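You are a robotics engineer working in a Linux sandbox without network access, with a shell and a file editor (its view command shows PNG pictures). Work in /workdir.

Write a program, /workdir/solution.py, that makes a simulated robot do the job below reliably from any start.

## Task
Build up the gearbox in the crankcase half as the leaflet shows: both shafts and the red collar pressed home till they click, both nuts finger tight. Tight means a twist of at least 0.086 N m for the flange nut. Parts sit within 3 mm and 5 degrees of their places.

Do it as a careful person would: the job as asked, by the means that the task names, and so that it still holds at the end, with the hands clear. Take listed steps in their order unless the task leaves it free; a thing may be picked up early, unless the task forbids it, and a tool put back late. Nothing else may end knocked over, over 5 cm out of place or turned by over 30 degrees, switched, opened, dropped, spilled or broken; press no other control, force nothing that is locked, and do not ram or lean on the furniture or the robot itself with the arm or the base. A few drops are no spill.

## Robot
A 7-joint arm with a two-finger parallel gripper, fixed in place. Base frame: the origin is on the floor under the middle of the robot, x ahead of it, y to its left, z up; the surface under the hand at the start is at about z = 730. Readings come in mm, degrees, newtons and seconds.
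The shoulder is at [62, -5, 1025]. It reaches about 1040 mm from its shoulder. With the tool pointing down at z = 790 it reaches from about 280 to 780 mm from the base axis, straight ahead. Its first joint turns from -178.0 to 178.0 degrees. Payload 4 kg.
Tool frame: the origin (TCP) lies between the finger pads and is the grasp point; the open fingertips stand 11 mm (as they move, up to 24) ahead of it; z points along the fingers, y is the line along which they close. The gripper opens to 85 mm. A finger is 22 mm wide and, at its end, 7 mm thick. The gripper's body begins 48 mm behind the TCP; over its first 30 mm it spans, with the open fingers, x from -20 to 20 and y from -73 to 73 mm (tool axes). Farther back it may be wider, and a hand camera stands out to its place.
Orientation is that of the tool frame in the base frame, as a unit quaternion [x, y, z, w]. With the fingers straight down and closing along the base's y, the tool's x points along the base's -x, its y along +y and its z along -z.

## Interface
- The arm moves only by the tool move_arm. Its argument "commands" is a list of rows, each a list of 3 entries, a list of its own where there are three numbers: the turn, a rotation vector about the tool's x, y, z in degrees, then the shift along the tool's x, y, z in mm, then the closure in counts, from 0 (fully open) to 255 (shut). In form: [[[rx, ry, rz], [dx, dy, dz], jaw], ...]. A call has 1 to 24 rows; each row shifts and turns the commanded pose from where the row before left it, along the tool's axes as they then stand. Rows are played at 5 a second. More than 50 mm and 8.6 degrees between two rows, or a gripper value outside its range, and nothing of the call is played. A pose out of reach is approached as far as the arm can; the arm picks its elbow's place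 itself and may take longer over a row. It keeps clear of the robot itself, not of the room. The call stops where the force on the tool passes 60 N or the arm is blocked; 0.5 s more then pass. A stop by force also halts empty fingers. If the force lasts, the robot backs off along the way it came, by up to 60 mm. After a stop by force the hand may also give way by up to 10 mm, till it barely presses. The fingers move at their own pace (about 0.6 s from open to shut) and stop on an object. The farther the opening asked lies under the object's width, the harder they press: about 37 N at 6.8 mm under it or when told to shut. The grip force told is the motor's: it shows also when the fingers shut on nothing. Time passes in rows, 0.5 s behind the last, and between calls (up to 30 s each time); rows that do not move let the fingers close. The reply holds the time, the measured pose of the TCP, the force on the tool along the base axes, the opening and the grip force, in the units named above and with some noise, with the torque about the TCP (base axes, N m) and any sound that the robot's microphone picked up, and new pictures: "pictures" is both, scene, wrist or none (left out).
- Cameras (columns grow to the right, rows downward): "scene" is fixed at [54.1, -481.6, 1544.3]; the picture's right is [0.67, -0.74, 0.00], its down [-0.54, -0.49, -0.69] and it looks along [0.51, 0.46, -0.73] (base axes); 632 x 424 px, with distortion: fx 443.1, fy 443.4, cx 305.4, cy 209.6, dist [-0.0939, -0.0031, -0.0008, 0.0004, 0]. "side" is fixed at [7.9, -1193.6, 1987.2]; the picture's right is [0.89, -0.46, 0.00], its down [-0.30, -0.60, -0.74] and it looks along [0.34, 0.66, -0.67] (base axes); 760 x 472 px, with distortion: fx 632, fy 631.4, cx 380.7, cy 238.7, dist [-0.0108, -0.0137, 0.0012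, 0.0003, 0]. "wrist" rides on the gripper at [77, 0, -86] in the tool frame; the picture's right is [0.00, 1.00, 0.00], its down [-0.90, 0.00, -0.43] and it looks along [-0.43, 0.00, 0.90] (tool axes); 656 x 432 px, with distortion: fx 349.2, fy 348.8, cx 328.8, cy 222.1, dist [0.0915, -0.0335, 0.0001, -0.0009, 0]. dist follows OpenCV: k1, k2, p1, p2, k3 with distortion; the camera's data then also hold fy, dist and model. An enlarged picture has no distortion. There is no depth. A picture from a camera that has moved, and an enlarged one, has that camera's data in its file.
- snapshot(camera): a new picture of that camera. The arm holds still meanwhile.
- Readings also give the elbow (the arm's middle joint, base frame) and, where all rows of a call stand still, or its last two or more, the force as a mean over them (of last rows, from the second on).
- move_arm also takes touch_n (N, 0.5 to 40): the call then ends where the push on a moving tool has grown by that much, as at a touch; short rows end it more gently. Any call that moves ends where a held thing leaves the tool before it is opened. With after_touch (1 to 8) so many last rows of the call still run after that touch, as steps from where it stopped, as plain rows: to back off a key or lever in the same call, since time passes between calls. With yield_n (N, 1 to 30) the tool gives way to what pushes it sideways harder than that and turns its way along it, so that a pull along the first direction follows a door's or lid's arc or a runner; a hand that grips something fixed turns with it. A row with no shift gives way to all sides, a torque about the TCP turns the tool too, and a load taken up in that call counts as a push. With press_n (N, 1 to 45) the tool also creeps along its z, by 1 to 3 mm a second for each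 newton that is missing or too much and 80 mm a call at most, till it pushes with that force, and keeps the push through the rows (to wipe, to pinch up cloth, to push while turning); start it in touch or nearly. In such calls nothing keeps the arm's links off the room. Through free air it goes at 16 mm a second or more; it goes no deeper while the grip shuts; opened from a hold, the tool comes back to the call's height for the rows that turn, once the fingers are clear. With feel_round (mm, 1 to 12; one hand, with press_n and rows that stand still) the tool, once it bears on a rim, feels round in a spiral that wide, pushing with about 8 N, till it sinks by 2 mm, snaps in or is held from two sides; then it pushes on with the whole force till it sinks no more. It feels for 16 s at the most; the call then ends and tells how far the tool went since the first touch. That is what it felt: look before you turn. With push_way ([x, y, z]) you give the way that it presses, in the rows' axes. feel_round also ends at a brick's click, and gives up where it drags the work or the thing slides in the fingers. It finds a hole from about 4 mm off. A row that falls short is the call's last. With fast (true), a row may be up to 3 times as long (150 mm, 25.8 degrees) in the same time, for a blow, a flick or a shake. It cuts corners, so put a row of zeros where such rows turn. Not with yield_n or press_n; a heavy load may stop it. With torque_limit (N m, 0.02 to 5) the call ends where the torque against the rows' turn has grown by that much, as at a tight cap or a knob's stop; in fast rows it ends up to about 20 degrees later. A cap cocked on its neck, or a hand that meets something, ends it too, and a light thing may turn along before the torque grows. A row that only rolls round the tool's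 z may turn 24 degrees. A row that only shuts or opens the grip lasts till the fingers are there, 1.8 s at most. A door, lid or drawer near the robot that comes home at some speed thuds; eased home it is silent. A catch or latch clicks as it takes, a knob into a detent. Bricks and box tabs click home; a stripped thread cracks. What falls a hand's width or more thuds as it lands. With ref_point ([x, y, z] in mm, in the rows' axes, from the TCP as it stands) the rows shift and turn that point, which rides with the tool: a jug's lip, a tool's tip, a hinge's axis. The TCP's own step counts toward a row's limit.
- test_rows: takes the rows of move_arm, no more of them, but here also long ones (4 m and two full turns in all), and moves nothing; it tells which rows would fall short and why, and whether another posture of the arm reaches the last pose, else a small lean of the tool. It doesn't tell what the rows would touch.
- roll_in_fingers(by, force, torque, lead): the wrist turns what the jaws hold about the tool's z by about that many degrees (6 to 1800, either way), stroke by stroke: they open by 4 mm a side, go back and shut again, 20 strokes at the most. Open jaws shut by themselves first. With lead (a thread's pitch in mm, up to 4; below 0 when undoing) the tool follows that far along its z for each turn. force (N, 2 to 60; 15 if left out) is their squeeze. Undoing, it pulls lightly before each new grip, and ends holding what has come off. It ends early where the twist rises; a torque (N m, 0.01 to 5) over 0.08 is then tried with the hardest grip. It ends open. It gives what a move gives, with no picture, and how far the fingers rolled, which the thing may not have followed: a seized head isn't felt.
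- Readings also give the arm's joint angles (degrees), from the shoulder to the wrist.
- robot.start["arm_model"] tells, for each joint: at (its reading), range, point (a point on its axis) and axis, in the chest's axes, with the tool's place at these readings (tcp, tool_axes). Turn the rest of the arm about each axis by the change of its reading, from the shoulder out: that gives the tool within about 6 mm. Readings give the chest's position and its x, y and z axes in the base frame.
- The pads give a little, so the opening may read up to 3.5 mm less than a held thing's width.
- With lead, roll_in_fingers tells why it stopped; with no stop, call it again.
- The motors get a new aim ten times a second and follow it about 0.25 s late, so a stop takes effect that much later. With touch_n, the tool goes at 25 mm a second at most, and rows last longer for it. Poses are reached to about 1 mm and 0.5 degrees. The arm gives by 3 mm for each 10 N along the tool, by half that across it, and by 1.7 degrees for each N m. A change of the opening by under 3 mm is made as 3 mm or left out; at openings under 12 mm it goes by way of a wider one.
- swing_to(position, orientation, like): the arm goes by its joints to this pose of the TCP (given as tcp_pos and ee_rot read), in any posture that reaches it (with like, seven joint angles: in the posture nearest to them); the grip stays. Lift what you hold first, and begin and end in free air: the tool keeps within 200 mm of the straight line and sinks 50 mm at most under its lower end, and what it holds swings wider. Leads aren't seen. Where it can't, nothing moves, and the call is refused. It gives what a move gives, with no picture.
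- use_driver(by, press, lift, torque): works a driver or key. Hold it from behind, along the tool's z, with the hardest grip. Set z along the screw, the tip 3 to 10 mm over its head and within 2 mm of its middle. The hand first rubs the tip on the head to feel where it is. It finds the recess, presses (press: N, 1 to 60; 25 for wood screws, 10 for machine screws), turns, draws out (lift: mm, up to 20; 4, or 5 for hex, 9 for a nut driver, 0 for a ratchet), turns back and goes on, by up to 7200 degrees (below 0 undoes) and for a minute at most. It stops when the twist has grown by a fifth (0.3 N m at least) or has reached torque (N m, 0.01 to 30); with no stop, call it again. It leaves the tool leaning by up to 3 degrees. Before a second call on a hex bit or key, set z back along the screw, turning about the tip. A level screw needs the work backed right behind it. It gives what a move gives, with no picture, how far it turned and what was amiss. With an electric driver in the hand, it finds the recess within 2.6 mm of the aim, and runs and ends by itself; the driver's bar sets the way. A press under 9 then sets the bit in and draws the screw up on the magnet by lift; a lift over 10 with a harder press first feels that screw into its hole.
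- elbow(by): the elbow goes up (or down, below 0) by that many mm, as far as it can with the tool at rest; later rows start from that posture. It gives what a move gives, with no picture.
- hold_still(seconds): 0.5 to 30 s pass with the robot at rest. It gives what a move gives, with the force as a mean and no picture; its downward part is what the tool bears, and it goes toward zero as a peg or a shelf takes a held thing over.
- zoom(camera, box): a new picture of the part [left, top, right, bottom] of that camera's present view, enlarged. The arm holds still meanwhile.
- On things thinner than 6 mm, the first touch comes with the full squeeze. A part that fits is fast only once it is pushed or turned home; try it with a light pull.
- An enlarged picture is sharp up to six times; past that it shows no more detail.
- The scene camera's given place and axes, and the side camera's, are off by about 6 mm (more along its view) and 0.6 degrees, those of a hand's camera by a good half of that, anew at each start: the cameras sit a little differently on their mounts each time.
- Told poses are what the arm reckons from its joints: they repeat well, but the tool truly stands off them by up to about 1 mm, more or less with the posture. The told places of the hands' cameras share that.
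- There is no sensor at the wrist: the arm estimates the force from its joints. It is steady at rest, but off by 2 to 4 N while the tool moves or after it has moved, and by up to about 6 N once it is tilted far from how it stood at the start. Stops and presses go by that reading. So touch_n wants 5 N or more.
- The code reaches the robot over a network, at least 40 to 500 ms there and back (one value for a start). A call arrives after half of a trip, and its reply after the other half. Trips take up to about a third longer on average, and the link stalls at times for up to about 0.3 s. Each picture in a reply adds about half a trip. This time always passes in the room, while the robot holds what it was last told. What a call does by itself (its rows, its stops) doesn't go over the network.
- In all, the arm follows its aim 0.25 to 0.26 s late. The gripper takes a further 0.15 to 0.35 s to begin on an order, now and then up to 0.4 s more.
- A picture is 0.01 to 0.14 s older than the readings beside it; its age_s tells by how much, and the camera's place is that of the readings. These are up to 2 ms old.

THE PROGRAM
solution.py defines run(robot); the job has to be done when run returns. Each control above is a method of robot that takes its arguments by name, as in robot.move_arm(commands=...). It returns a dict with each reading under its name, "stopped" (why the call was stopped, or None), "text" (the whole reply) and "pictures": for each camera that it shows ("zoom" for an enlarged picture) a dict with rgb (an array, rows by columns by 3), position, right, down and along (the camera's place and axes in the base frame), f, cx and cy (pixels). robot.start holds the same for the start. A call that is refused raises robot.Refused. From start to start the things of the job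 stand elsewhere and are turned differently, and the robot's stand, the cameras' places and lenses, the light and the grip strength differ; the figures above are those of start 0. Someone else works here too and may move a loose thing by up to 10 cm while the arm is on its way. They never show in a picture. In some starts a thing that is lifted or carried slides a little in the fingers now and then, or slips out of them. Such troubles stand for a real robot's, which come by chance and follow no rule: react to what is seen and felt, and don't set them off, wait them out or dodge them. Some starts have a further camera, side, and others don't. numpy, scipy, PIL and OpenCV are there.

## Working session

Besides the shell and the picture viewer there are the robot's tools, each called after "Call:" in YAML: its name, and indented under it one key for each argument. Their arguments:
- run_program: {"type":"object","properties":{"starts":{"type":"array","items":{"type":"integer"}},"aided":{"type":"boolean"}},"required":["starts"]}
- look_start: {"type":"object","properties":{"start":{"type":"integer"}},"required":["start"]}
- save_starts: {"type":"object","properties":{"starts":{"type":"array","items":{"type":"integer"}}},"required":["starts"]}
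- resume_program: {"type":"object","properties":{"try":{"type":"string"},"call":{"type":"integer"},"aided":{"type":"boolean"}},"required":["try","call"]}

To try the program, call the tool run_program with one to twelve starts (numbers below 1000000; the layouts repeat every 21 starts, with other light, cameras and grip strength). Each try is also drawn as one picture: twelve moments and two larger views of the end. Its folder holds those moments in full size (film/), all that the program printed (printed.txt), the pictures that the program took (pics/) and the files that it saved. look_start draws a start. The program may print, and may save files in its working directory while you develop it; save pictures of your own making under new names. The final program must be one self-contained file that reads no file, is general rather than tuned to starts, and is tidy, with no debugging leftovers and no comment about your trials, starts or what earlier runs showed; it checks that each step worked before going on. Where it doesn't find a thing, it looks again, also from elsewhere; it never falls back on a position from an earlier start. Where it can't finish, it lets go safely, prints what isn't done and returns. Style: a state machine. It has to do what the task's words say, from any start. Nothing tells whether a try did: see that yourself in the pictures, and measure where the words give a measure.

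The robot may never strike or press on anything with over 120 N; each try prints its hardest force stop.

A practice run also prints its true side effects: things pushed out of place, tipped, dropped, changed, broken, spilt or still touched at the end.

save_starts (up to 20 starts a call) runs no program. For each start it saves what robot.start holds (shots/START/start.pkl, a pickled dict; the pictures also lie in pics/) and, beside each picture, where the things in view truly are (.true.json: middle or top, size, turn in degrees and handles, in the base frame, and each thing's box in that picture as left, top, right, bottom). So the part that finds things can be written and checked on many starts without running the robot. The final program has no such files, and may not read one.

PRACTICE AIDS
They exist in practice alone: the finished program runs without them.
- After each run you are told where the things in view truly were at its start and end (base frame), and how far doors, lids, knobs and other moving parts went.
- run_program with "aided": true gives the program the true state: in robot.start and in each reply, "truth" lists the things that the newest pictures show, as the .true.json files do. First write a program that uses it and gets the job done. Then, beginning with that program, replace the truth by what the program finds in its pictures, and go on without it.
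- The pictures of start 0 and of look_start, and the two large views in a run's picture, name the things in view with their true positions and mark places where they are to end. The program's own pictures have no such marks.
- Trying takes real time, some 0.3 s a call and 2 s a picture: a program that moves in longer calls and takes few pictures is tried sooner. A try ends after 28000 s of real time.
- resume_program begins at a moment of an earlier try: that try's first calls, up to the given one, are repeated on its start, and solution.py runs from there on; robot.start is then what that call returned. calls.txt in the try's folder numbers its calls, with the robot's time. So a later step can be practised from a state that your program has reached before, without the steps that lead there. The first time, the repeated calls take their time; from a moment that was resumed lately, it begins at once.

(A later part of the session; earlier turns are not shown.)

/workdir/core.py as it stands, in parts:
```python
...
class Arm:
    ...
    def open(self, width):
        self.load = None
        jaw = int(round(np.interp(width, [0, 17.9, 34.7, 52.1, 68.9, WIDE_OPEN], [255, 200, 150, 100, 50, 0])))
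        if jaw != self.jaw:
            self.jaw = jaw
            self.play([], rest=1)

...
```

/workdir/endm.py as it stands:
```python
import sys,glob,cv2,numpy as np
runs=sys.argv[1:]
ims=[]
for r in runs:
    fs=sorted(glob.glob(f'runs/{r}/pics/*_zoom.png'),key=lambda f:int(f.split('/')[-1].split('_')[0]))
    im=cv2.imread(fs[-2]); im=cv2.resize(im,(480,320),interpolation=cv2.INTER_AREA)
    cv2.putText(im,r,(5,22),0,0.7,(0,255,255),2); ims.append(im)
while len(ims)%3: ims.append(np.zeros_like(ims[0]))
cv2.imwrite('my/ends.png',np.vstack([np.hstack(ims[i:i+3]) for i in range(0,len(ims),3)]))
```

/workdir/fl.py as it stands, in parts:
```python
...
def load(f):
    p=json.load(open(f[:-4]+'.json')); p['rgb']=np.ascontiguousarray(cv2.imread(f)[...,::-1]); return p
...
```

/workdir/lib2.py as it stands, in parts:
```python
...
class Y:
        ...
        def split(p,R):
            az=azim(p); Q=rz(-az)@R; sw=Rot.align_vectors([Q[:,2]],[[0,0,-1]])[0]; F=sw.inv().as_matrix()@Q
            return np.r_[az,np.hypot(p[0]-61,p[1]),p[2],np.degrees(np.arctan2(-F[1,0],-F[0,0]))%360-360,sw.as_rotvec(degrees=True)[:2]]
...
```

View /workdir/my/ends.png

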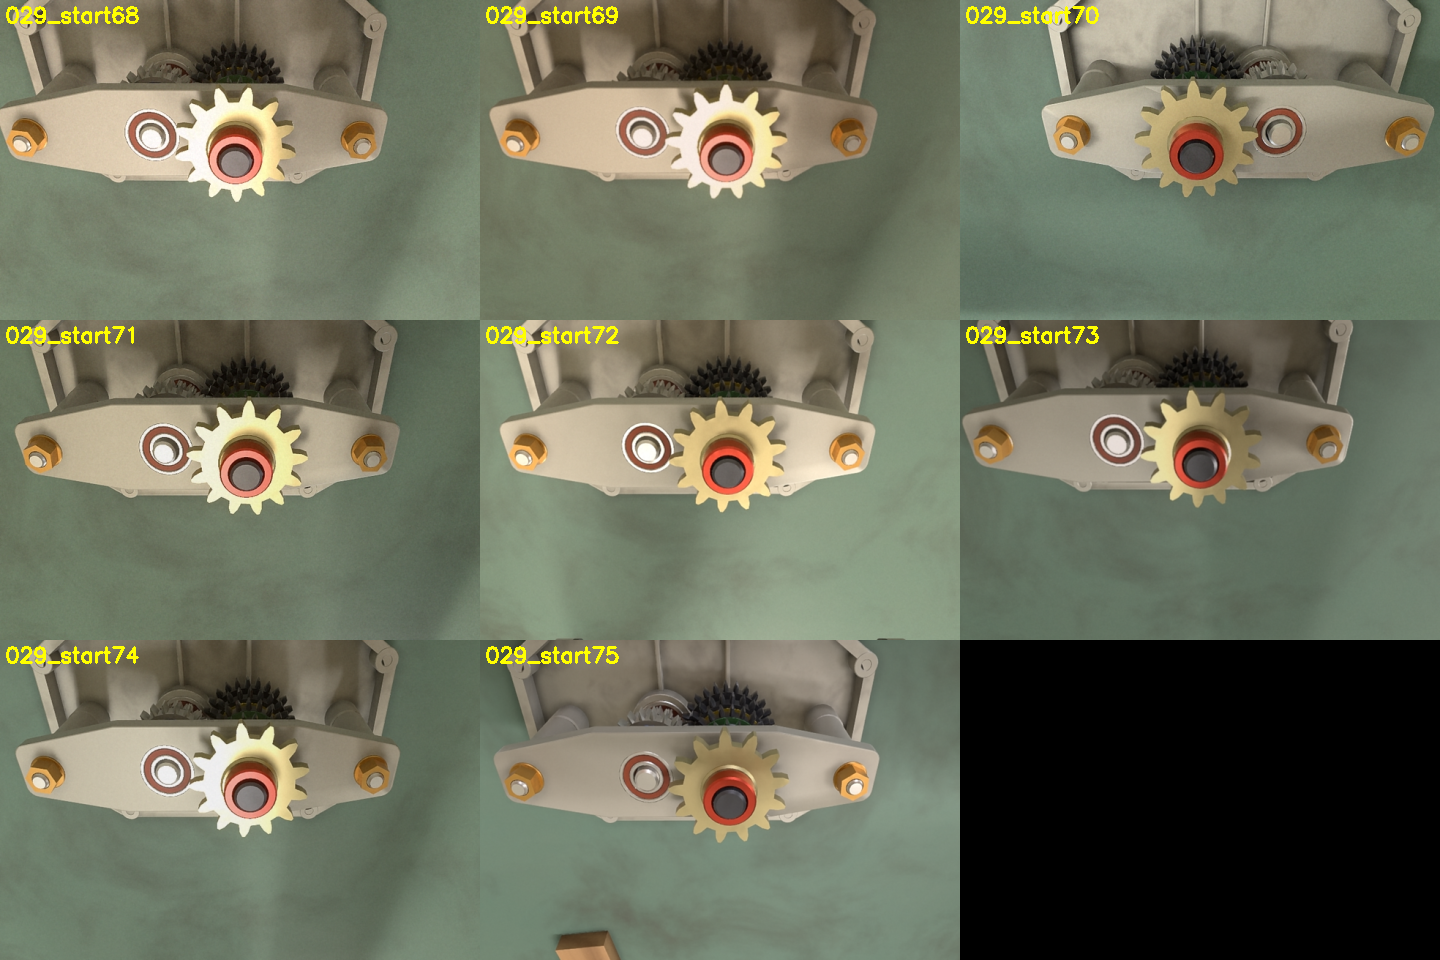

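Call:
run_program:
  starts: [76,77,78,79,80,81,82,83]
  aided: false

```text
start 76: the program ran to its end; ended at 1641 s after 708 calls; force stops 0; side effects: none; picture: runs/030_start76/film.png
truly, at the start (base frame, mm): crankcase half middle [623.0, -127.0, 787.0], turned -97.0 degrees; red ringed bright gear middle [486.0, -144.0, 736.0], turned -132.0 degrees; red ringed dark gear middle [411.0, 168.0, 736.0], turned 70.0 degrees; yellow ringed bright gear middle [427.0, -223.0, 736.0], turned -69.0 degrees; yellow ringed dark gear middle [774.0, -436.0, 736.0], turned 48.0 degrees; green ringed bright gear middle [648.0, -392.0, 736.0], turned 35.0 degrees; green ringed dark gear middle [791.0, 4.0, 736.0], turned -10.0 degrees; blue ringed bright gear middle [443.0, -27.0, 736.0], turned -12.0 degrees; blue ringed dark gear middle [415.0, -376.0, 736.0], turned -10.0 degrees; small bronze spacer middle [479.0, -322.0, 735.0], turned 61.0 degrees; large bronze spacer middle [571.0, 25.0, 735.0], turned -161.0 degrees; distance tube middle [550.0, 177.0, 757.0], turned -169.0 degrees; distance tube middle [668.0, -321.0, 757.0], turned 22.0 degrees; bearing bridge middle [765.0, -162.0, 735.0], turned 95.0 degrees; black oil seal middle [495.0, -424.0, 734.0], turned -178.0 degrees; front sprocket middle [661.0, -477.0, 735.0], turned -58.0 degrees
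truly, at the end (base frame, mm): crankcase half middle [623.0, -128.0, 787.0], turned -98.0 degrees; red ringed bright gear middle [626.0, -107.0, 768.0], turned -158.0 degrees; red ringed dark gear middle [620.0, -149.0, 768.0], turned 119.0 degrees; yellow ringed bright gear middle [625.0, -107.0, 780.0], turned -19.0 degrees; yellow ringed dark gear middle [619.0, -149.0, 780.0], turned 135.0 degrees; green ringed bright gear middle [626.0, -107.0, 792.0], turned 45.0 degrees; green ringed dark gear middle [619.0, -148.0, 792.0], turned 74.0 degrees; blue ringed bright gear middle [625.0, -107.0, 804.0], turned -108.0 degrees; blue ringed dark gear middle [619.0, -149.0, 804.0], turned 124.0 degrees; small bronze spacer middle [626.0, -107.0, 815.0], turned 97.0 degrees; large bronze spacer middle [620.0, -148.0, 815.0], turned -93.0 degrees; distance tube middle [634.0, -46.0, 793.0], turned 93.0 degrees; distance tube middle [612.0, -210.0, 793.0], turned 86.0 degrees; bearing bridge middle [623.0, -127.0, 826.0], turned -97.0 degrees; black oil seal middle [620.0, -148.0, 835.0], turned -50.0 degrees; front sprocket middle [620.0, -148.0, 844.0], turned 40.0 degrees
The dark shaft is in place: it clicked.
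The bright shaft is in place: it clicked.
The red ringed bright gear is in place.
The red ringed dark gear is in place.
The yellow ringed bright gear is in place.
The yellow ringed dark gear is in place.
The green ringed bright gear is in place.
The green ringed dark gear is in place.
The blue ringed bright gear is in place.
The blue ringed dark gear is in place.
The distance tube is in place.
The distance tube is in place.
The small spacer is in place.
The large spacer is in place.
The bearing bridge is in place.
The oil seal is in place.
The flange nut is in place: it bears a twist of 0.18 N m.
The flange nut is in place: it bears a twist of 0.18 N m.
The front sprocket is in place.
The red collar is in place: it clicked.

start 77: the program ran to its end; ended at 1573 s after 671 calls; force stops 0; side effects: none; picture: runs/030_start77/film.png
truly, at the start (base frame, mm): crankcase half middle [617.0, 49.0, 787.0], turned -92.0 degrees; red ringed bright gear middle [435.0, -225.0, 736.0], turned 8.0 degrees; red ringed dark gear middle [801.0, 430.0, 736.0], turned 26.0 degrees; yellow ringed bright gear middle [355.0, 198.0, 736.0], turned 77.0 degrees; yellow ringed dark gear middle [433.0, 87.0, 736.0], turned 173.0 degrees; green ringed bright gear middle [484.0, -65.0, 736.0], turned 80.0 degrees; green ringed dark gear middle [446.0, 192.0, 736.0], turned -89.0 degrees; blue ringed bright gear middle [559.0, 212.0, 736.0], turned -159.0 degrees; blue ringed dark gear middle [521.0, -234.0, 736.0], turned 25.0 degrees; small bronze spacer middle [681.0, -203.0, 735.0], turned 25.0 degrees; large bronze spacer middle [560.0, 347.0, 735.0], turned 168.0 degrees; distance tube middle [661.0, 228.0, 757.0], turned 81.0 degrees; distance tube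 middle [753.0, -150.0, 757.0], turned 141.0 degrees; bearing bridge middle [756.0, 7.0, 735.0], turned -95.0 degrees; black oil seal middle [513.0, -324.0, 734.0], turned -172.0 degrees; front sprocket middle [573.0, -144.0, 735.0], turned 7.0 degrees
truly, at the end (base frame, mm): crankcase half middle [615.0, 47.0, 787.0], turned -91.0 degrees; red ringed bright gear middle [615.0, 69.0, 768.0], turned 54.0 degrees; red ringed dark gear middle [614.0, 27.0, 768.0], turned 74.0 degrees; yellow ringed bright gear middle [615.0, 69.0, 780.0], turned 105.0 degrees; yellow ringed dark gear middle [615.0, 27.0, 780.0], turned -124.0 degrees; green ringed bright gear middle [616.0, 68.0, 792.0], turned 126.0 degrees; green ringed dark gear middle [614.0, 26.0, 792.0], turned -136.0 degrees; blue ringed bright gear middle [616.0, 68.0, 804.0], turned 111.0 degrees; blue ringed dark gear middle [614.0, 26.0, 804.0], turned 105.0 degrees; small bronze spacer middle [615.0, 69.0, 815.0], turned -6.0 degrees; large bronze spacer middle [615.0, 27.0, 815.0], turned -135.0 degrees; distance tube middle [618.0, 130.0, 793.0], turned 16.0 degrees; distance tube middle [613.0, -36.0, 793.0], turned -127.0 degrees; bearing bridge middle [614.0, 48.0, 826.0], turned -91.0 degrees; black oil seal middle [614.0, 27.0, 835.0], turned -20.0 degrees; front sprocket middle [614.0, 27.0, 844.0], turned 80.0 degrees
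The dark shaft is in place: it clicked.
The bright shaft is in place: it clicked.
The red ringed bright gear is in place.
The red ringed dark gear is in place.
The yellow ringed bright gear is in place.
The yellow ringed dark gear is in place.
The green ringed bright gear is in place.
The green ringed dark gear is in place.
The blue ringed bright gear is in place.
The blue ringed dark gear is in place.
The distance tube is in place.
The distance tube is in place.
The small spacer is in place.
The large spacer is in place.
The bearing bridge is in place.
The oil seal is in place.
The flange nut is in place: it bears a twist of 0.18 N m.
The flange nut is in place: it bears a twist of 0.18 N m.
The front sprocket is in place.
The red collar is in place: it clicked.

start 78: the program ran to its end; ended at 1731 s after 650 calls; force stops 0; side effects: none; picture: runs/030_start78/film.png
truly, at the start (base frame, mm): crankcase half middle [601.0, 16.0, 787.0], turned -85.0 degrees; red ringed bright gear middle [807.0, -328.0, 736.0], turned -111.0 degrees; red ringed dark gear middle [373.0, 397.0, 736.0], turned 26.0 degrees; yellow ringed bright gear middle [525.0, 244.0, 736.0], turned 70.0 degrees; yellow ringed dark gear middle [816.0, 21.0, 736.0], turned -104.0 degrees; green ringed bright gear middle [449.0, -32.0, 736.0], turned 77.0 degrees; green ringed dark gear middle [630.0, 409.0, 736.0], turned -77.0 degrees; blue ringed bright gear middle [784.0, 206.0, 736.0], turned -9.0 degrees; blue ringed dark gear middle [483.0, 98.0, 736.0], turned 52.0 degrees; small bronze spacer middle [566.0, -148.0, 735.0], turned -153.0 degrees; large bronze spacer middle [404.0, 223.0, 735.0], turned -120.0 degrees; distance tube middle [731.0, 336.0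, 757.0], turned -96.0 degrees; distance tube middle [717.0, -194.0, 757.0], turned 82.0 degrees; bearing bridge middle [740.0, 50.0, 735.0], turned -90.0 degrees; black oil seal middle [487.0, -200.0, 734.0], turned 60.0 degrees; front sprocket middle [764.0, -104.0, 735.0], turned -47.0 degrees
truly, at the end (base frame, mm): crankcase half middle [601.0, 16.0, 787.0], turned -85.0 degrees; red ringed bright gear middle [599.0, 37.0, 768.0], turned -156.0 degrees; red ringed dark gear middle [602.0, -6.0, 768.0], turned 123.0 degrees; yellow ringed bright gear middle [599.0, 37.0, 780.0], turned 25.0 degrees; yellow ringed dark gear middle [602.0, -5.0, 780.0], turned -30.0 degrees; green ringed bright gear middle [600.0, 37.0, 792.0], turned 155.0 degrees; green ringed dark gear middle [603.0, -6.0, 792.0], turned 79.0 degrees; blue ringed bright gear middle [599.0, 36.0, 804.0], turned -77.0 degrees; blue ringed dark gear middle [603.0, -6.0, 804.0], turned -124.0 degrees; small bronze spacer middle [600.0, 37.0, 815.0], turned -163.0 degrees; large bronze spacer middle [603.0, -6.0, 815.0], turned 170.0 degrees; distance tube middle [595.0, 99.0, 793.0], turned 150.0 degrees; distance tube middle [608.0, -67.0, 793.0], turned -123.0 degrees; bearing bridge middle [601.0, 16.0, 826.0], turned -86.0 degrees; black oil seal middle [603.0, -5.0, 835.0], turned -145.0 degrees; front sprocket middle [603.0, -5.0, 844.0], turned 31.0 degrees
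The dark shaft is in place: it clicked.
The bright shaft is in place: it clicked.
The red ringed bright gear is in place.
The red ringed dark gear is in place.
The yellow ringed bright gear is in place.
The yellow ringed dark gear is in place.
The green ringed bright gear is in place.
The green ringed dark gear is in place.
The blue ringed bright gear is in place.
The blue ringed dark gear is in place.
The distance tube is in place.
The distance tube is in place.
The small spacer is in place.
The large spacer is in place.
The bearing bridge is in place.
The oil seal is in place.
The flange nut is in place: it bears a twist of 0.18 N m.
The flange nut is in place: it bears a twist of 0.18 N m.
The front sprocket is in place.
The red collar is in place: it clicked.

start 79: the program ran to its end; ended at 1500 s after 682 calls; force stops 0; side effects: none; picture: runs/030_start79/film.png
truly, at the start (base frame, mm): crankcase half middle [587.0, -33.0, 787.0], turned -88.0 degrees; red ringed bright gear middle [596.0, -276.0, 736.0], turned -154.0 degrees; red ringed dark gear middle [820.0, 264.0, 736.0], turned 72.0 degrees; yellow ringed bright gear middle [575.0, 304.0, 736.0], turned 93.0 degrees; yellow ringed dark gear middle [713.0, -158.0, 736.0], turned -81.0 degrees; green ringed bright gear middle [804.0, -315.0, 736.0], turned -105.0 degrees; green ringed dark gear middle [451.0, 14.0, 736.0], turned -33.0 degrees; blue ringed bright gear middle [474.0, 231.0, 736.0], turned -47.0 degrees; blue ringed dark gear middle [624.0, -196.0, 736.0], turned 40.0 degrees; small bronze spacer middle [568.0, -195.0, 735.0], turned 39.0 degrees; large bronze spacer middle [796.0, 391.0, 735.0], turned 4.0 degrees; distance tube middle [447.0, 146.0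, 757.0], turned 7.0 degrees; distance tube middle [476.0, -185.0, 757.0], turned -12.0 degrees; bearing bridge middle [766.0, -11.0, 735.0], turned -94.0 degrees; black oil seal middle [699.0, -425.0, 734.0], turned -134.0 degrees; front sprocket middle [383.0, -251.0, 735.0], turned 147.0 degrees
truly, at the end (base frame, mm): crankcase half middle [586.0, -33.0, 787.0], turned -88.0 degrees; red ringed bright gear middle [585.0, -12.0, 768.0], turned 180.0 degrees; red ringed dark gear middle [587.0, -54.0, 768.0], turned 133.0 degrees; yellow ringed bright gear middle [585.0, -12.0, 780.0], turned 20.0 degrees; yellow ringed dark gear middle [586.0, -54.0, 780.0], turned 69.0 degrees; green ringed bright gear middle [585.0, -12.0, 792.0], turned -166.0 degrees; green ringed dark gear middle [586.0, -55.0, 792.0], turned 134.0 degrees; blue ringed bright gear middle [584.0, -12.0, 804.0], turned -61.0 degrees; blue ringed dark gear middle [586.0, -54.0, 804.0], turned 149.0 degrees; small bronze spacer middle [585.0, -13.0, 815.0], turned 72.0 degrees; large bronze spacer middle [586.0, -54.0, 815.0], turned 63.0 degrees; distance tube middle [583.0, 50.0, 793.0], turned -91.0 degrees; distance tube middle [589.0, -117.0, 793.0], turned 153.0 degrees; bearing bridge middle [586.0, -33.0, 826.0], turned -88.0 degrees; black oil seal middle [586.0, -54.0, 835.0], turned -41.0 degrees; front sprocket middle [586.0, -54.0, 844.0], turned 149.0 degrees
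The dark shaft is in place: it clicked.
The bright shaft is in place: it clicked.
The red ringed bright gear is in place.
The red ringed dark gear is in place.
The yellow ringed bright gear is in place.
The yellow ringed dark gear is in place.
The green ringed bright gear slipped from the fingers.
The green ringed bright gear is in place.
The green ringed dark gear is in place.
The blue ringed bright gear is in place.
The blue ringed dark gear is in place.
The distance tube is in place.
The distance tube is in place.
The small spacer is in place.
The large spacer is in place.
The bearing bridge is in place.
The oil seal is in place.
The flange nut is in place: it bears a twist of 0.18 N m.
The flange nut is in place: it bears a twist of 0.18 N m.
The front sprocket is in place.
The red collar is in place: it clicked.

start 80: the program ran to its end; ended at 1591 s after 738 calls; force stops 0; side effects: none; picture: runs/030_start80/film.png
truly, at the start (base frame, mm): crankcase half middle [648.0, -24.0, 787.0], turned -86.0 degrees; red ringed bright gear middle [625.0, -204.0, 736.0], turned -7.0 degrees; red ringed dark gear middle [551.0, 276.0, 736.0], turned -115.0 degrees; yellow ringed bright gear middle [435.0, 242.0, 736.0], turned -175.0 degrees; yellow ringed dark gear middle [497.0, -71.0, 736.0], turned -160.0 degrees; green ringed bright gear middle [688.0, -224.0, 736.0], turned 139.0 degrees; green ringed dark gear middle [794.0, 253.0, 736.0], turned 22.0 degrees; blue ringed bright gear middle [488.0, 18.0, 736.0], turned 178.0 degrees; blue ringed dark gear middle [376.0, 58.0, 736.0], turned -54.0 degrees; small bronze spacer middle [442.0, -143.0, 735.0], turned 95.0 degrees; large bronze spacer middle [633.0, 178.0, 735.0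], turned 79.0 degrees; distance tube middle [719.0, 359.0, 757.0], turned -59.0 degrees; distance tube middle [726.0, -353.0, 757.0], turned 0.0 degrees; bearing bridge middle [797.0, -100.0, 735.0], turned -75.0 degrees; black oil seal middle [675.0, -295.0, 734.0], turned -104.0 degrees; front sprocket middle [408.0, -310.0, 735.0], turned -10.0 degrees
truly, at the end (base frame, mm): crankcase half middle [647.0, -24.0, 787.0], turned -86.0 degrees; red ringed bright gear middle [646.0, -3.0, 768.0], turned -31.0 degrees; red ringed dark gear middle [649.0, -46.0, 768.0], turned -31.0 degrees; yellow ringed bright gear middle [646.0, -3.0, 780.0], turned 138.0 degrees; yellow ringed dark gear middle [649.0, -45.0, 780.0], turned 20.0 degrees; green ringed bright gear middle [646.0, -3.0, 792.0], turned 142.0 degrees; green ringed dark gear middle [649.0, -45.0, 792.0], turned 72.0 degrees; blue ringed bright gear middle [646.0, -3.0, 804.0], turned 22.0 degrees; blue ringed dark gear middle [649.0, -46.0, 804.0], turned 18.0 degrees; small bronze spacer middle [646.0, -4.0, 815.0], turned 159.0 degrees; large bronze spacer middle [649.0, -45.0, 815.0], turned 113.0 degrees; distance tube middle [642.0, 59.0, 793.0], turned -177.0 degrees; distance tube middle [654.0, -107.0, 793.0], turned 133.0 degrees; bearing bridge middle [647.0, -24.0, 826.0], turned -86.0 degrees; black oil seal middle [649.0, -45.0, 835.0], turned 63.0 degrees; front sprocket middle [649.0, -45.0, 844.0], turned 156.0 degrees
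The dark shaft is in place: it clicked.
The bright shaft is in place: it clicked.
The red ringed bright gear is in place.
The red ringed dark gear is in place.
The yellow ringed bright gear is in place.
The yellow ringed dark gear is in place.
The green ringed bright gear is in place.
The green ringed dark gear slipped from the fingers.
The green ringed dark gear slipped from the fingers.
The green ringed dark gear is in place.
The blue ringed bright gear is in place.
The blue ringed dark gear is in place.
The distance tube is in place.
The distance tube is in place.
The small spacer is in place.
The large spacer is in place.
The bearing bridge is in place.
The oil seal is in place.
The flange nut is in place: it bears a twist of 0.18 N m.
The flange nut is in place: it bears a twist of 0.18 N m.
The front sprocket is in place.
The red collar is in place: it clicked.

start 81: the program ran to its end; ended at 1522 s after 692 calls; force stops 0; side effects: none; picture: runs/030_start81/film.png
truly, at the start (base frame, mm): crankcase half middle [608.0, -68.0, 787.0], turned -94.0 degrees; red ringed bright gear middle [494.0, 26.0, 736.0], turned 23.0 degrees; red ringed dark gear middle [812.0, 178.0, 736.0], turned -19.0 degrees; yellow ringed bright gear middle [461.0, 115.0, 736.0], turned -12.0 degrees; yellow ringed dark gear middle [492.0, -336.0, 736.0], turned -13.0 degrees; green ringed bright gear middle [487.0, -431.0, 736.0], turned -168.0 degrees; green ringed dark gear middle [448.0, 412.0, 736.0], turned -26.0 degrees; blue ringed bright gear middle [814.0, 82.0, 736.0], turned 11.0 degrees; blue ringed dark gear middle [475.0, -69.0, 736.0], turned 4.0 degrees; small bronze spacer middle [483.0, -160.0, 735.0], turned 165.0 degrees;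 large bronze spacer middle [502.0, 284.0, 735.0], turned 101.0 degrees; distance tube middle [489.0, 235.0, 757.0], turned 1.0 degrees; distance tube middle [617.0, -330.0, 757.0], turned -70.0 degrees; bearing bridge middle [743.0, -76.0, 735.0], turned 86.0 degrees; black oil seal middle [613.0, -423.0, 734.0], turned 156.0 degrees; front sprocket middle [655.0, -228.0, 735.0], turned 3.0 degrees
truly, at the end (base frame, mm): crankcase half middle [608.0, -68.0, 787.0], turned -94.0 degrees; red ringed bright gear middle [609.0, -47.0, 768.0], turned 29.0 degrees; red ringed dark gear middle [606.0, -89.0, 768.0], turned 31.0 degrees; yellow ringed bright gear middle [609.0, -47.0, 780.0], turned 169.0 degrees; yellow ringed dark gear middle [606.0, -89.0, 780.0], turned 132.0 degrees; green ringed bright gear middle [609.0, -47.0, 792.0], turned 157.0 degrees; green ringed dark gear middle [606.0, -89.0, 792.0], turned 16.0 degrees; blue ringed bright gear middle [609.0, -48.0, 804.0], turned -52.0 degrees; blue ringed dark gear middle [606.0, -89.0, 804.0], turned 21.0 degrees; small bronze spacer middle [610.0, -47.0, 815.0], turned -139.0 degrees; large bronze spacer middle [606.0, -89.0, 815.0], turned -173.0 degrees; distance tube middle [613.0, 15.0, 793.0], turned -108.0 degrees; distance tube middle [603.0, -151.0, 793.0], turned 88.0 degrees; bearing bridge middle [608.0, -68.0, 826.0], turned -94.0 degrees; black oil seal middle [606.0, -89.0, 835.0], turned -13.0 degrees; front sprocket middle [607.0, -88.0, 844.0], turned 91.0 degrees
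The dark shaft is in place: it clicked.
The bright shaft is in place: it clicked.
The red ringed bright gear is in place.
The red ringed dark gear is in place.
The yellow ringed bright gear is in place.
The yellow ringed dark gear is in place.
The green ringed bright gear is in place.
The green ringed dark gear is in place.
The blue ringed bright gear is in place.
The blue ringed dark gear is in place.
The distance tube is in place.
The distance tube is in place.
The small spacer is in place.
The large spacer is in place.
The bearing bridge is in place.
The oil seal is in place.
The flange nut is in place: it bears a twist of 0.18 N m.
The flange nut is in place: it bears a twist of 0.18 N m.
The front sprocket is in place.
The red collar is in place: it clicked.

start 82: the program ran to its end; ended at 1584 s after 713 calls; force stops 0; side effects: none; picture: runs/030_start82/film.png
truly, at the start (base frame, mm): crankcase half middle [572.0, 121.0, 787.0], turned -176.0 degrees; red ringed bright gear middle [495.0, -2.0, 736.0], turned -3.0 degrees; red ringed dark gear middle [632.0, 307.0, 736.0], turned 9.0 degrees; yellow ringed bright gear middle [537.0, 393.0, 736.0], turned 161.0 degrees; yellow ringed dark gear middle [660.0, -98.0, 736.0], turned -69.0 degrees; green ringed bright gear middle [566.0, -64.0, 736.0], turned 31.0 degrees; green ringed dark gear middle [411.0, 275.0, 736.0], turned -75.0 degrees; blue ringed bright gear middle [813.0, 339.0, 736.0], turned -94.0 degrees; blue ringed dark gear middle [755.0, -178.0, 736.0], turned 4.0 degrees; small bronze spacer middle [582.0, -223.0, 735.0], turned -4.0 degrees; large bronze spacer middle [612.0, 471.0, 735.0], turned -5.0 degrees; distance tube middle [767.0, 190.0, 757.0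], turned -46.0 degrees; distance tube middle [526.0, -127.0, 757.0], turned -76.0 degrees; bearing bridge middle [773.0, 53.0, 735.0], turned -67.0 degrees; black oil seal middle [580.0, -289.0, 734.0], turned 84.0 degrees; front sprocket middle [675.0, -200.0, 735.0], turned 101.0 degrees
truly, at the end (base frame, mm): crankcase half middle [570.0, 117.0, 787.0], turned -176.0 degrees; red ringed bright gear middle [591.0, 119.0, 768.0], turned 43.0 degrees; red ringed dark gear middle [549.0, 116.0, 768.0], turned 16.0 degrees; yellow ringed dark gear middle [549.0, 116.0, 780.0], turned -65.0 degrees; green ringed bright gear middle [591.0, 119.0, 792.0], turned 90.0 degrees; green ringed dark gear middle [549.0, 116.0, 792.0], turned 2.0 degrees; blue ringed bright gear middle [590.0, 119.0, 804.0], turned 29.0 degrees; blue ringed dark gear middle [549.0, 116.0, 804.0], turned 21.0 degrees; small bronze spacer middle [590.0, 119.0, 815.0], turned 128.0 degrees; large bronze spacer middle [549.0, 116.0, 815.0], turned -42.0 degrees; distance tube middle [486.0, 112.0, 793.0], turned -78.0 degrees; distance tube middle [652.0, 122.0, 793.0], turned 107.0 degrees; bearing bridge middle [569.0, 117.0, 826.0], turned -176.0 degrees; black oil seal middle [549.0, 116.0, 835.0], turned 164.0 degrees; front sprocket middle [548.0, 116.0, 844.0], turned 147.0 degrees; bright input shaft middle [591.0, 119.0, 790.0], turned -116.0 degrees
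The dark shaft is in place: it clicked.
The bright shaft is in place: it clicked.
The red ringed bright gear is in place.
The red ringed dark gear is in place.
The yellow ringed bright gear is in place.
The yellow ringed dark gear slipped from the fingers.
The yellow ringed dark gear is in place.
The green ringed bright gear is in place.
The green ringed dark gear is in place.
The blue ringed bright gear is in place.
The blue ringed dark gear is in place.
The distance tube is in place.
The distance tube is in place.
The small spacer slipped from the fingers.
The small spacer is in place.
The large spacer is in place.
The bearing bridge is in place.
The oil seal is in place.
The flange nut slipped from the fingers.
The flange nut is in place: it bears a twist of 0.18 N m.
The flange nut is in place: it bears a twist of 0.18 N m.
The front sprocket is in place.
The red collar is in place: it clicked.

start 83: the program ran to its end; ended at 1499 s after 682 calls; force stops 0; side effects: none; picture: runs/030_start83/film.png
truly, at the start (base frame, mm): crankcase half middle [604.0, 13.0, 787.0], turned -93.0 degrees; red ringed bright gear middle [437.0, -275.0, 736.0], turned 84.0 degrees; red ringed dark gear middle [630.0, 219.0, 736.0], turned -102.0 degrees; yellow ringed bright gear middle [660.0, 359.0, 736.0], turned -11.0 degrees; yellow ringed dark gear middle [693.0, -238.0, 736.0], turned -17.0 degrees; green ringed bright gear middle [737.0, -86.0, 736.0], turned 95.0 degrees; green ringed dark gear middle [430.0, 290.0, 736.0], turned 120.0 degrees; blue ringed bright gear middle [728.0, 60.0, 736.0], turned -114.0 degrees; blue ringed dark gear middle [585.0, -329.0, 736.0], turned 171.0 degrees; small bronze spacer middle [516.0, -324.0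, 735.0], turned -125.0 degrees; large bronze spacer middle [808.0, 363.0, 735.0], turned 61.0 degrees; distance tube middle [484.0, -15.0, 757.0], turned 139.0 degrees; distance tube middle [374.0, -119.0, 757.0], turned -178.0 degrees; bearing bridge middle [801.0, 192.0, 735.0], turned 90.0 degrees; black oil seal middle [472.0, -211.0, 734.0], turned -18.0 degrees; front sprocket middle [780.0, -313.0, 735.0], turned 13.0 degrees
truly, at the end (base frame, mm): crankcase half middle [600.0, 21.0, 787.0], turned -92.0 degrees; red ringed bright gear middle [601.0, 43.0, 768.0], turned 49.0 degrees; red ringed dark gear middle [600.0, 0.0, 768.0], turned -28.0 degrees; yellow ringed bright gear middle [601.0, 42.0, 780.0], turned -27.0 degrees; yellow ringed dark gear middle [600.0, 0.0, 780.0], turned 124.0 degrees; green ringed bright gear middle [602.0, 42.0, 792.0], turned 108.0 degrees; green ringed dark gear middle [599.0, 1.0, 792.0], turned -122.0 degrees; blue ringed bright gear middle [601.0, 42.0, 804.0], turned -131.0 degrees; blue ringed dark gear middle [600.0, 0.0, 804.0], turned -88.0 degrees; small bronze spacer middle [602.0, 42.0, 815.0], turned -128.0 degrees; large bronze spacer middle [599.0, 0.0, 815.0], turned 103.0 degrees; distance tube middle [604.0, 104.0, 793.0], turned 62.0 degrees; distance tube middle [597.0, -62.0, 793.0], turned -80.0 degrees; bearing bridge middle [600.0, 21.0, 826.0], turned -92.0 degrees; black oil seal middle [599.0, 1.0, 835.0], turned 71.0 degrees; front sprocket middle [599.0, 1.0, 844.0], turned 100.0 degrees
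The dark shaft is in place: it clicked.
The bright shaft is in place: it clicked.
The red ringed bright gear is in place.
The red ringed dark gear is in place.
The yellow ringed bright gear is in place.
The yellow ringed dark gear is in place.
The green ringed bright gear is in place.
The green ringed dark gear is in place.
The blue ringed bright gear is in place.
The blue ringed dark gear is in place.
The distance tube is in place.
The distance tube is in place.
The small spacer is in place.
The large spacer is in place.
The bearing bridge is in place.
The oil seal is in place.
The flange nut is in place: it bears a twist of 0.18 N m.
The flange nut is in place: it bears a twist of 0.18 N m.
The front sprocket is in place.
The red collar is in place: it clicked.
```

```bash
cd /workdir && python3 endm.py $(for s in 76 77 78 79 80 81 82 83; do echo 030_start$s; done) && cat runs/030_start82/printed.txt | head -8 && python3 - <<'E'
import glob,cv2,json,numpy as np
fs=sorted(glob.glob('runs/030_start82/pics/*_zoom.png'),key=lambda f:int(f.split('/')[-1].split('_')[0]))
sel=[]
for f in fs:
    p=json.load(open(f[:-4]+'.json'))
    pos=np.array(p['position']); al=np.array(p['along'])
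    d=np.array([591,119,790.])-pos
    ang=np.degrees(np.arccos(d@al/np.linalg.norm(d)))
    if ang<25 and np.linalg.norm(d)<260 and p['f']>1500: sel.append(f)
print(len(sel))
ims=[]
for f in sel[:24]:
    im=cv2.resize(cv2.imread(f),(300,200),interpolation=cv2.INTER_AREA); cv2.putText(im,f.split('/')[-1][:3],(5,20),0,0.6,(0,255,255),2); ims.append(im)
while len(ims)%5: ims.append(np.zeros_like(ims[0]))
cv2.imwrite('my/s82.png',np.vstack([np.hstack(ims[i:i+5]) for i in range(0,len(ims),5)]))
E
```

```text
The dark shaft is in place: it clicked.
The bright shaft is in place: it clicked.
The red ringed bright gear is in place.
The red ringed dark gear is in place.
The yellow ringed bright gear is in place.
The yellow ringed dark gear slipped from the fingers.
The yellow ringed dark gear is in place.
The green ringed bright gear is in place.
9
```

View /workdir/my/ends.png

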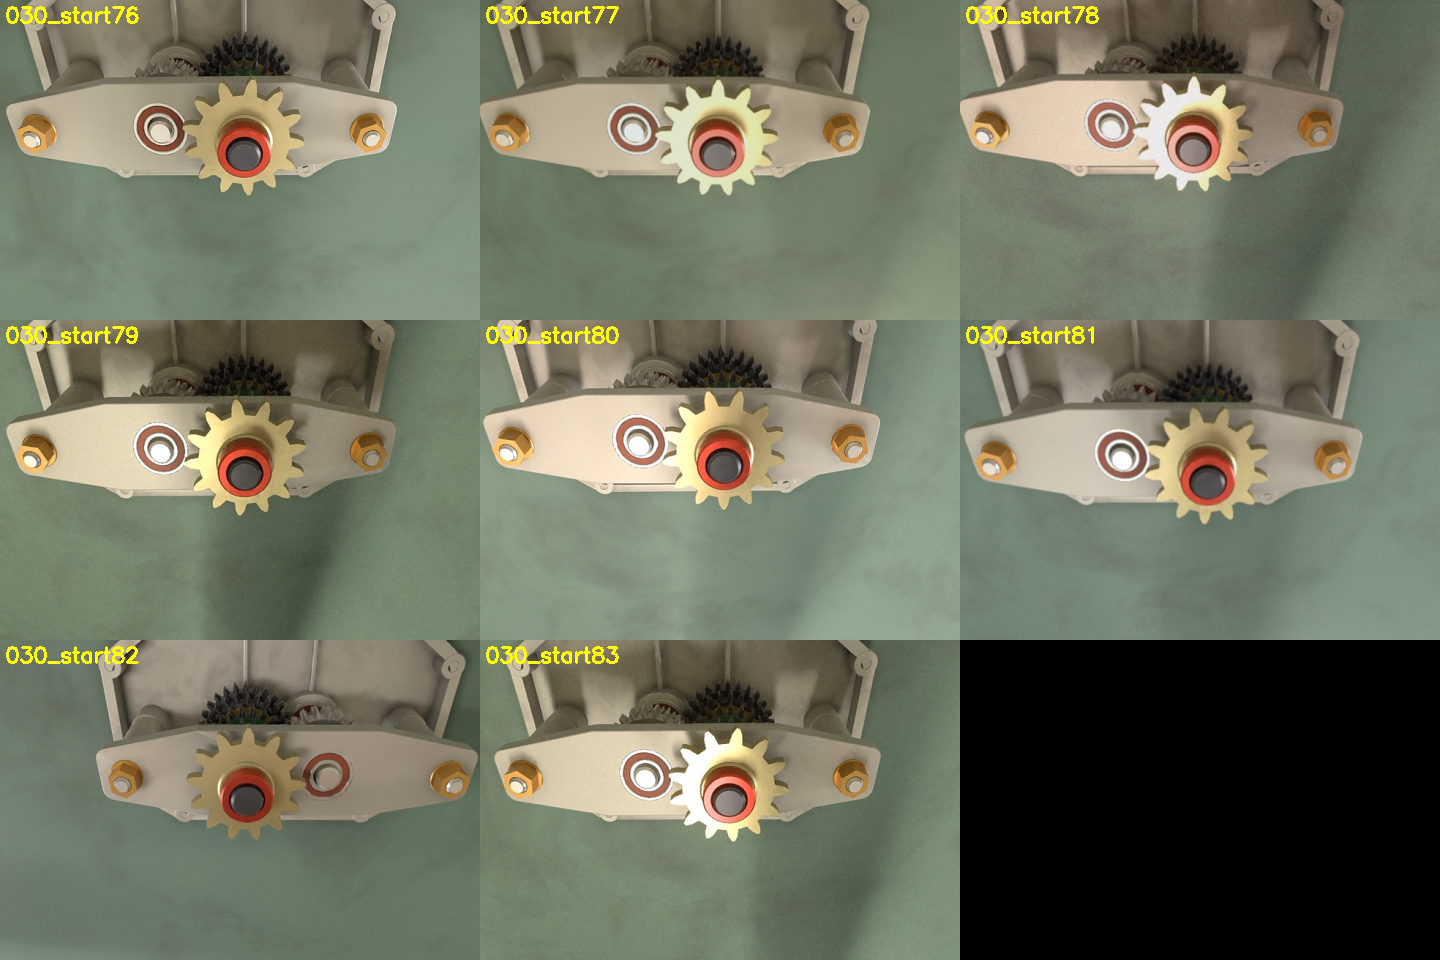

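View /workdir/my/s82.png

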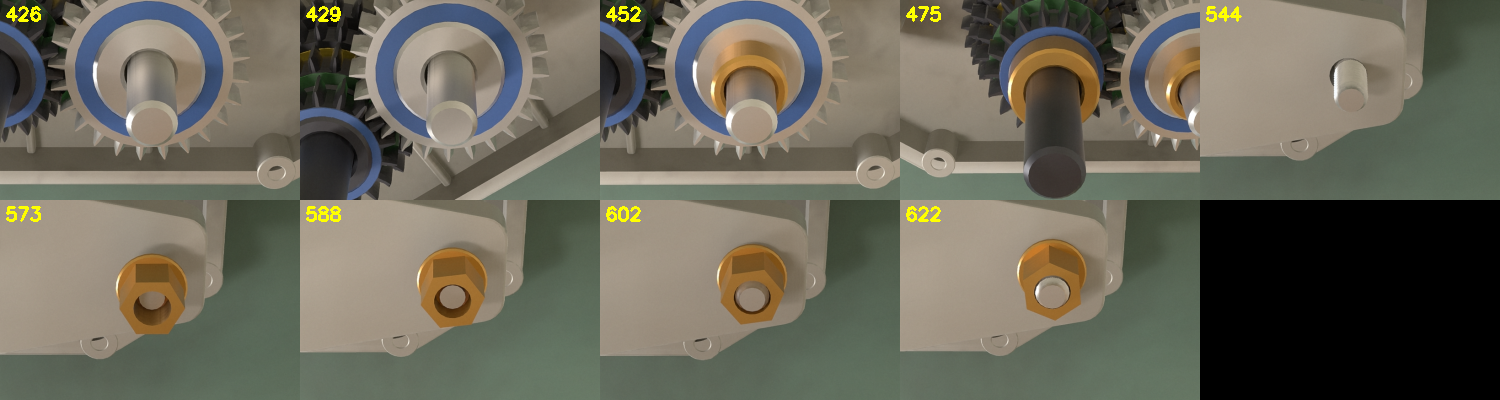

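```bash
cd /workdir && python3 - <<'E'
import glob,cv2,json,numpy as np
fs=sorted(glob.glob('runs/030_start82/pics/*_zoom.png'),key=lambda f:int(f.split('/')[-1].split('_')[0]))
sel=[]
for f in fs:
    p=json.load(open(f[:-4]+'.json'))
    pos=np.array(p['position']); al=np.array(p['along'])
    d=np.array([591,119,780.])-pos
    ang=np.degrees(np.arccos(d@al/np.linalg.norm(d)))
    n=int(f.split('/')[-1].split('_')[0])
    if ang<30 and np.linalg.norm(d)<240 and p['f']>800 and 100<n<330: sel.append(f)
print(len(sel))
ims=[]
for f in sel[:15]:
    im=cv2.resize(cv2.imread(f),(300,200),interpolation=cv2.INTER_AREA); cv2.putText(im,f.split('/')[-1][:3],(5,20),0,0.6,(0,255,255),2); ims.append(im)
while len(ims)%5: ims.append(np.zeros_like(ims[0]))
cv2.imwrite('my/s82b.png',np.vstack([np.hstack(ims[i:i+5]) for i in range(0,len(ims),5)]))
E
md5sum solution.py final_v6.py runs/029_start68/solution.py runs/030_start83/solution.py; cat runs/029_*/printed.txt runs/030_*/printed.txt | grep -c slipped; grep -l slipped runs/029_*/printed.txt runs/030_*/printed.txt
```

```text
16
f3c643a47ae8007322701fcfe8937d8d  solution.py
f3c643a47ae8007322701fcfe8937d8d  final_v6.py
f3c643a47ae8007322701fcfe8937d8d  runs/029_start68/solution.py
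f3c643a47ae8007322701fcfe8937d8d  runs/030_start83/solution.py
9
runs/029_start68/printed.txt
runs/030_start79/printed.txt
runs/030_start80/printed.txt
runs/030_start82/printed.txt
```

View /workdir/my/s82b.png

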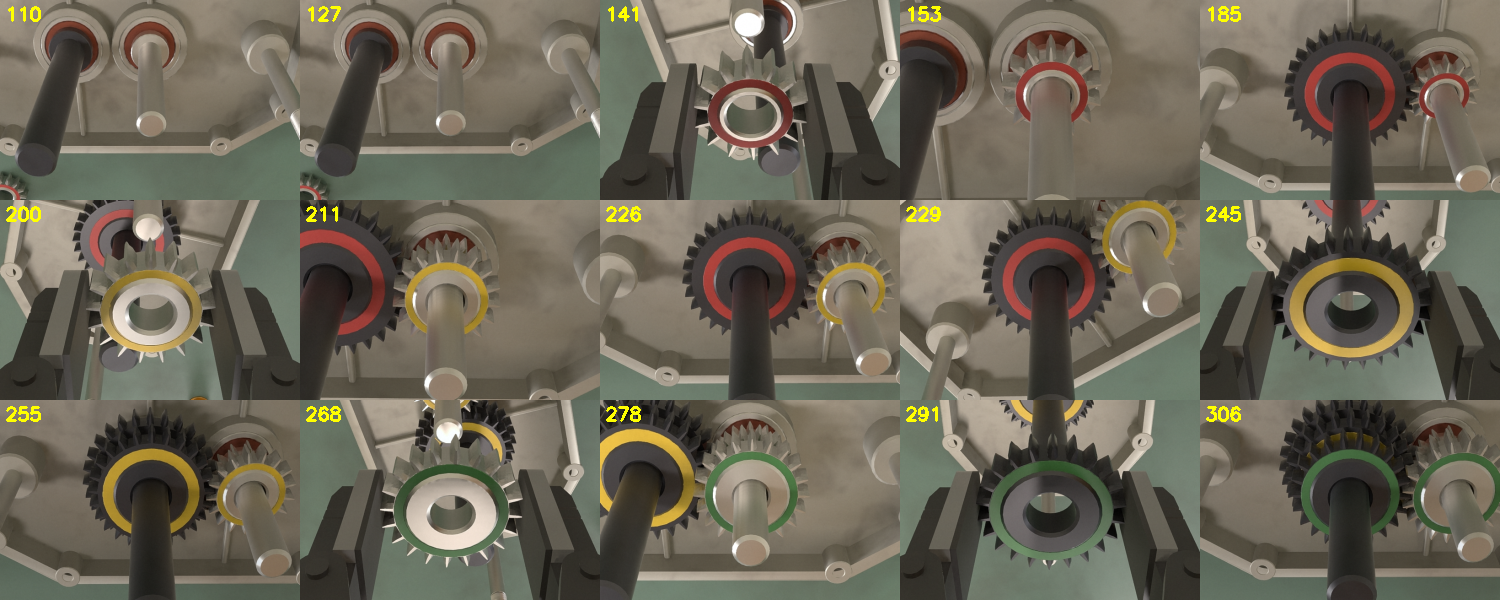

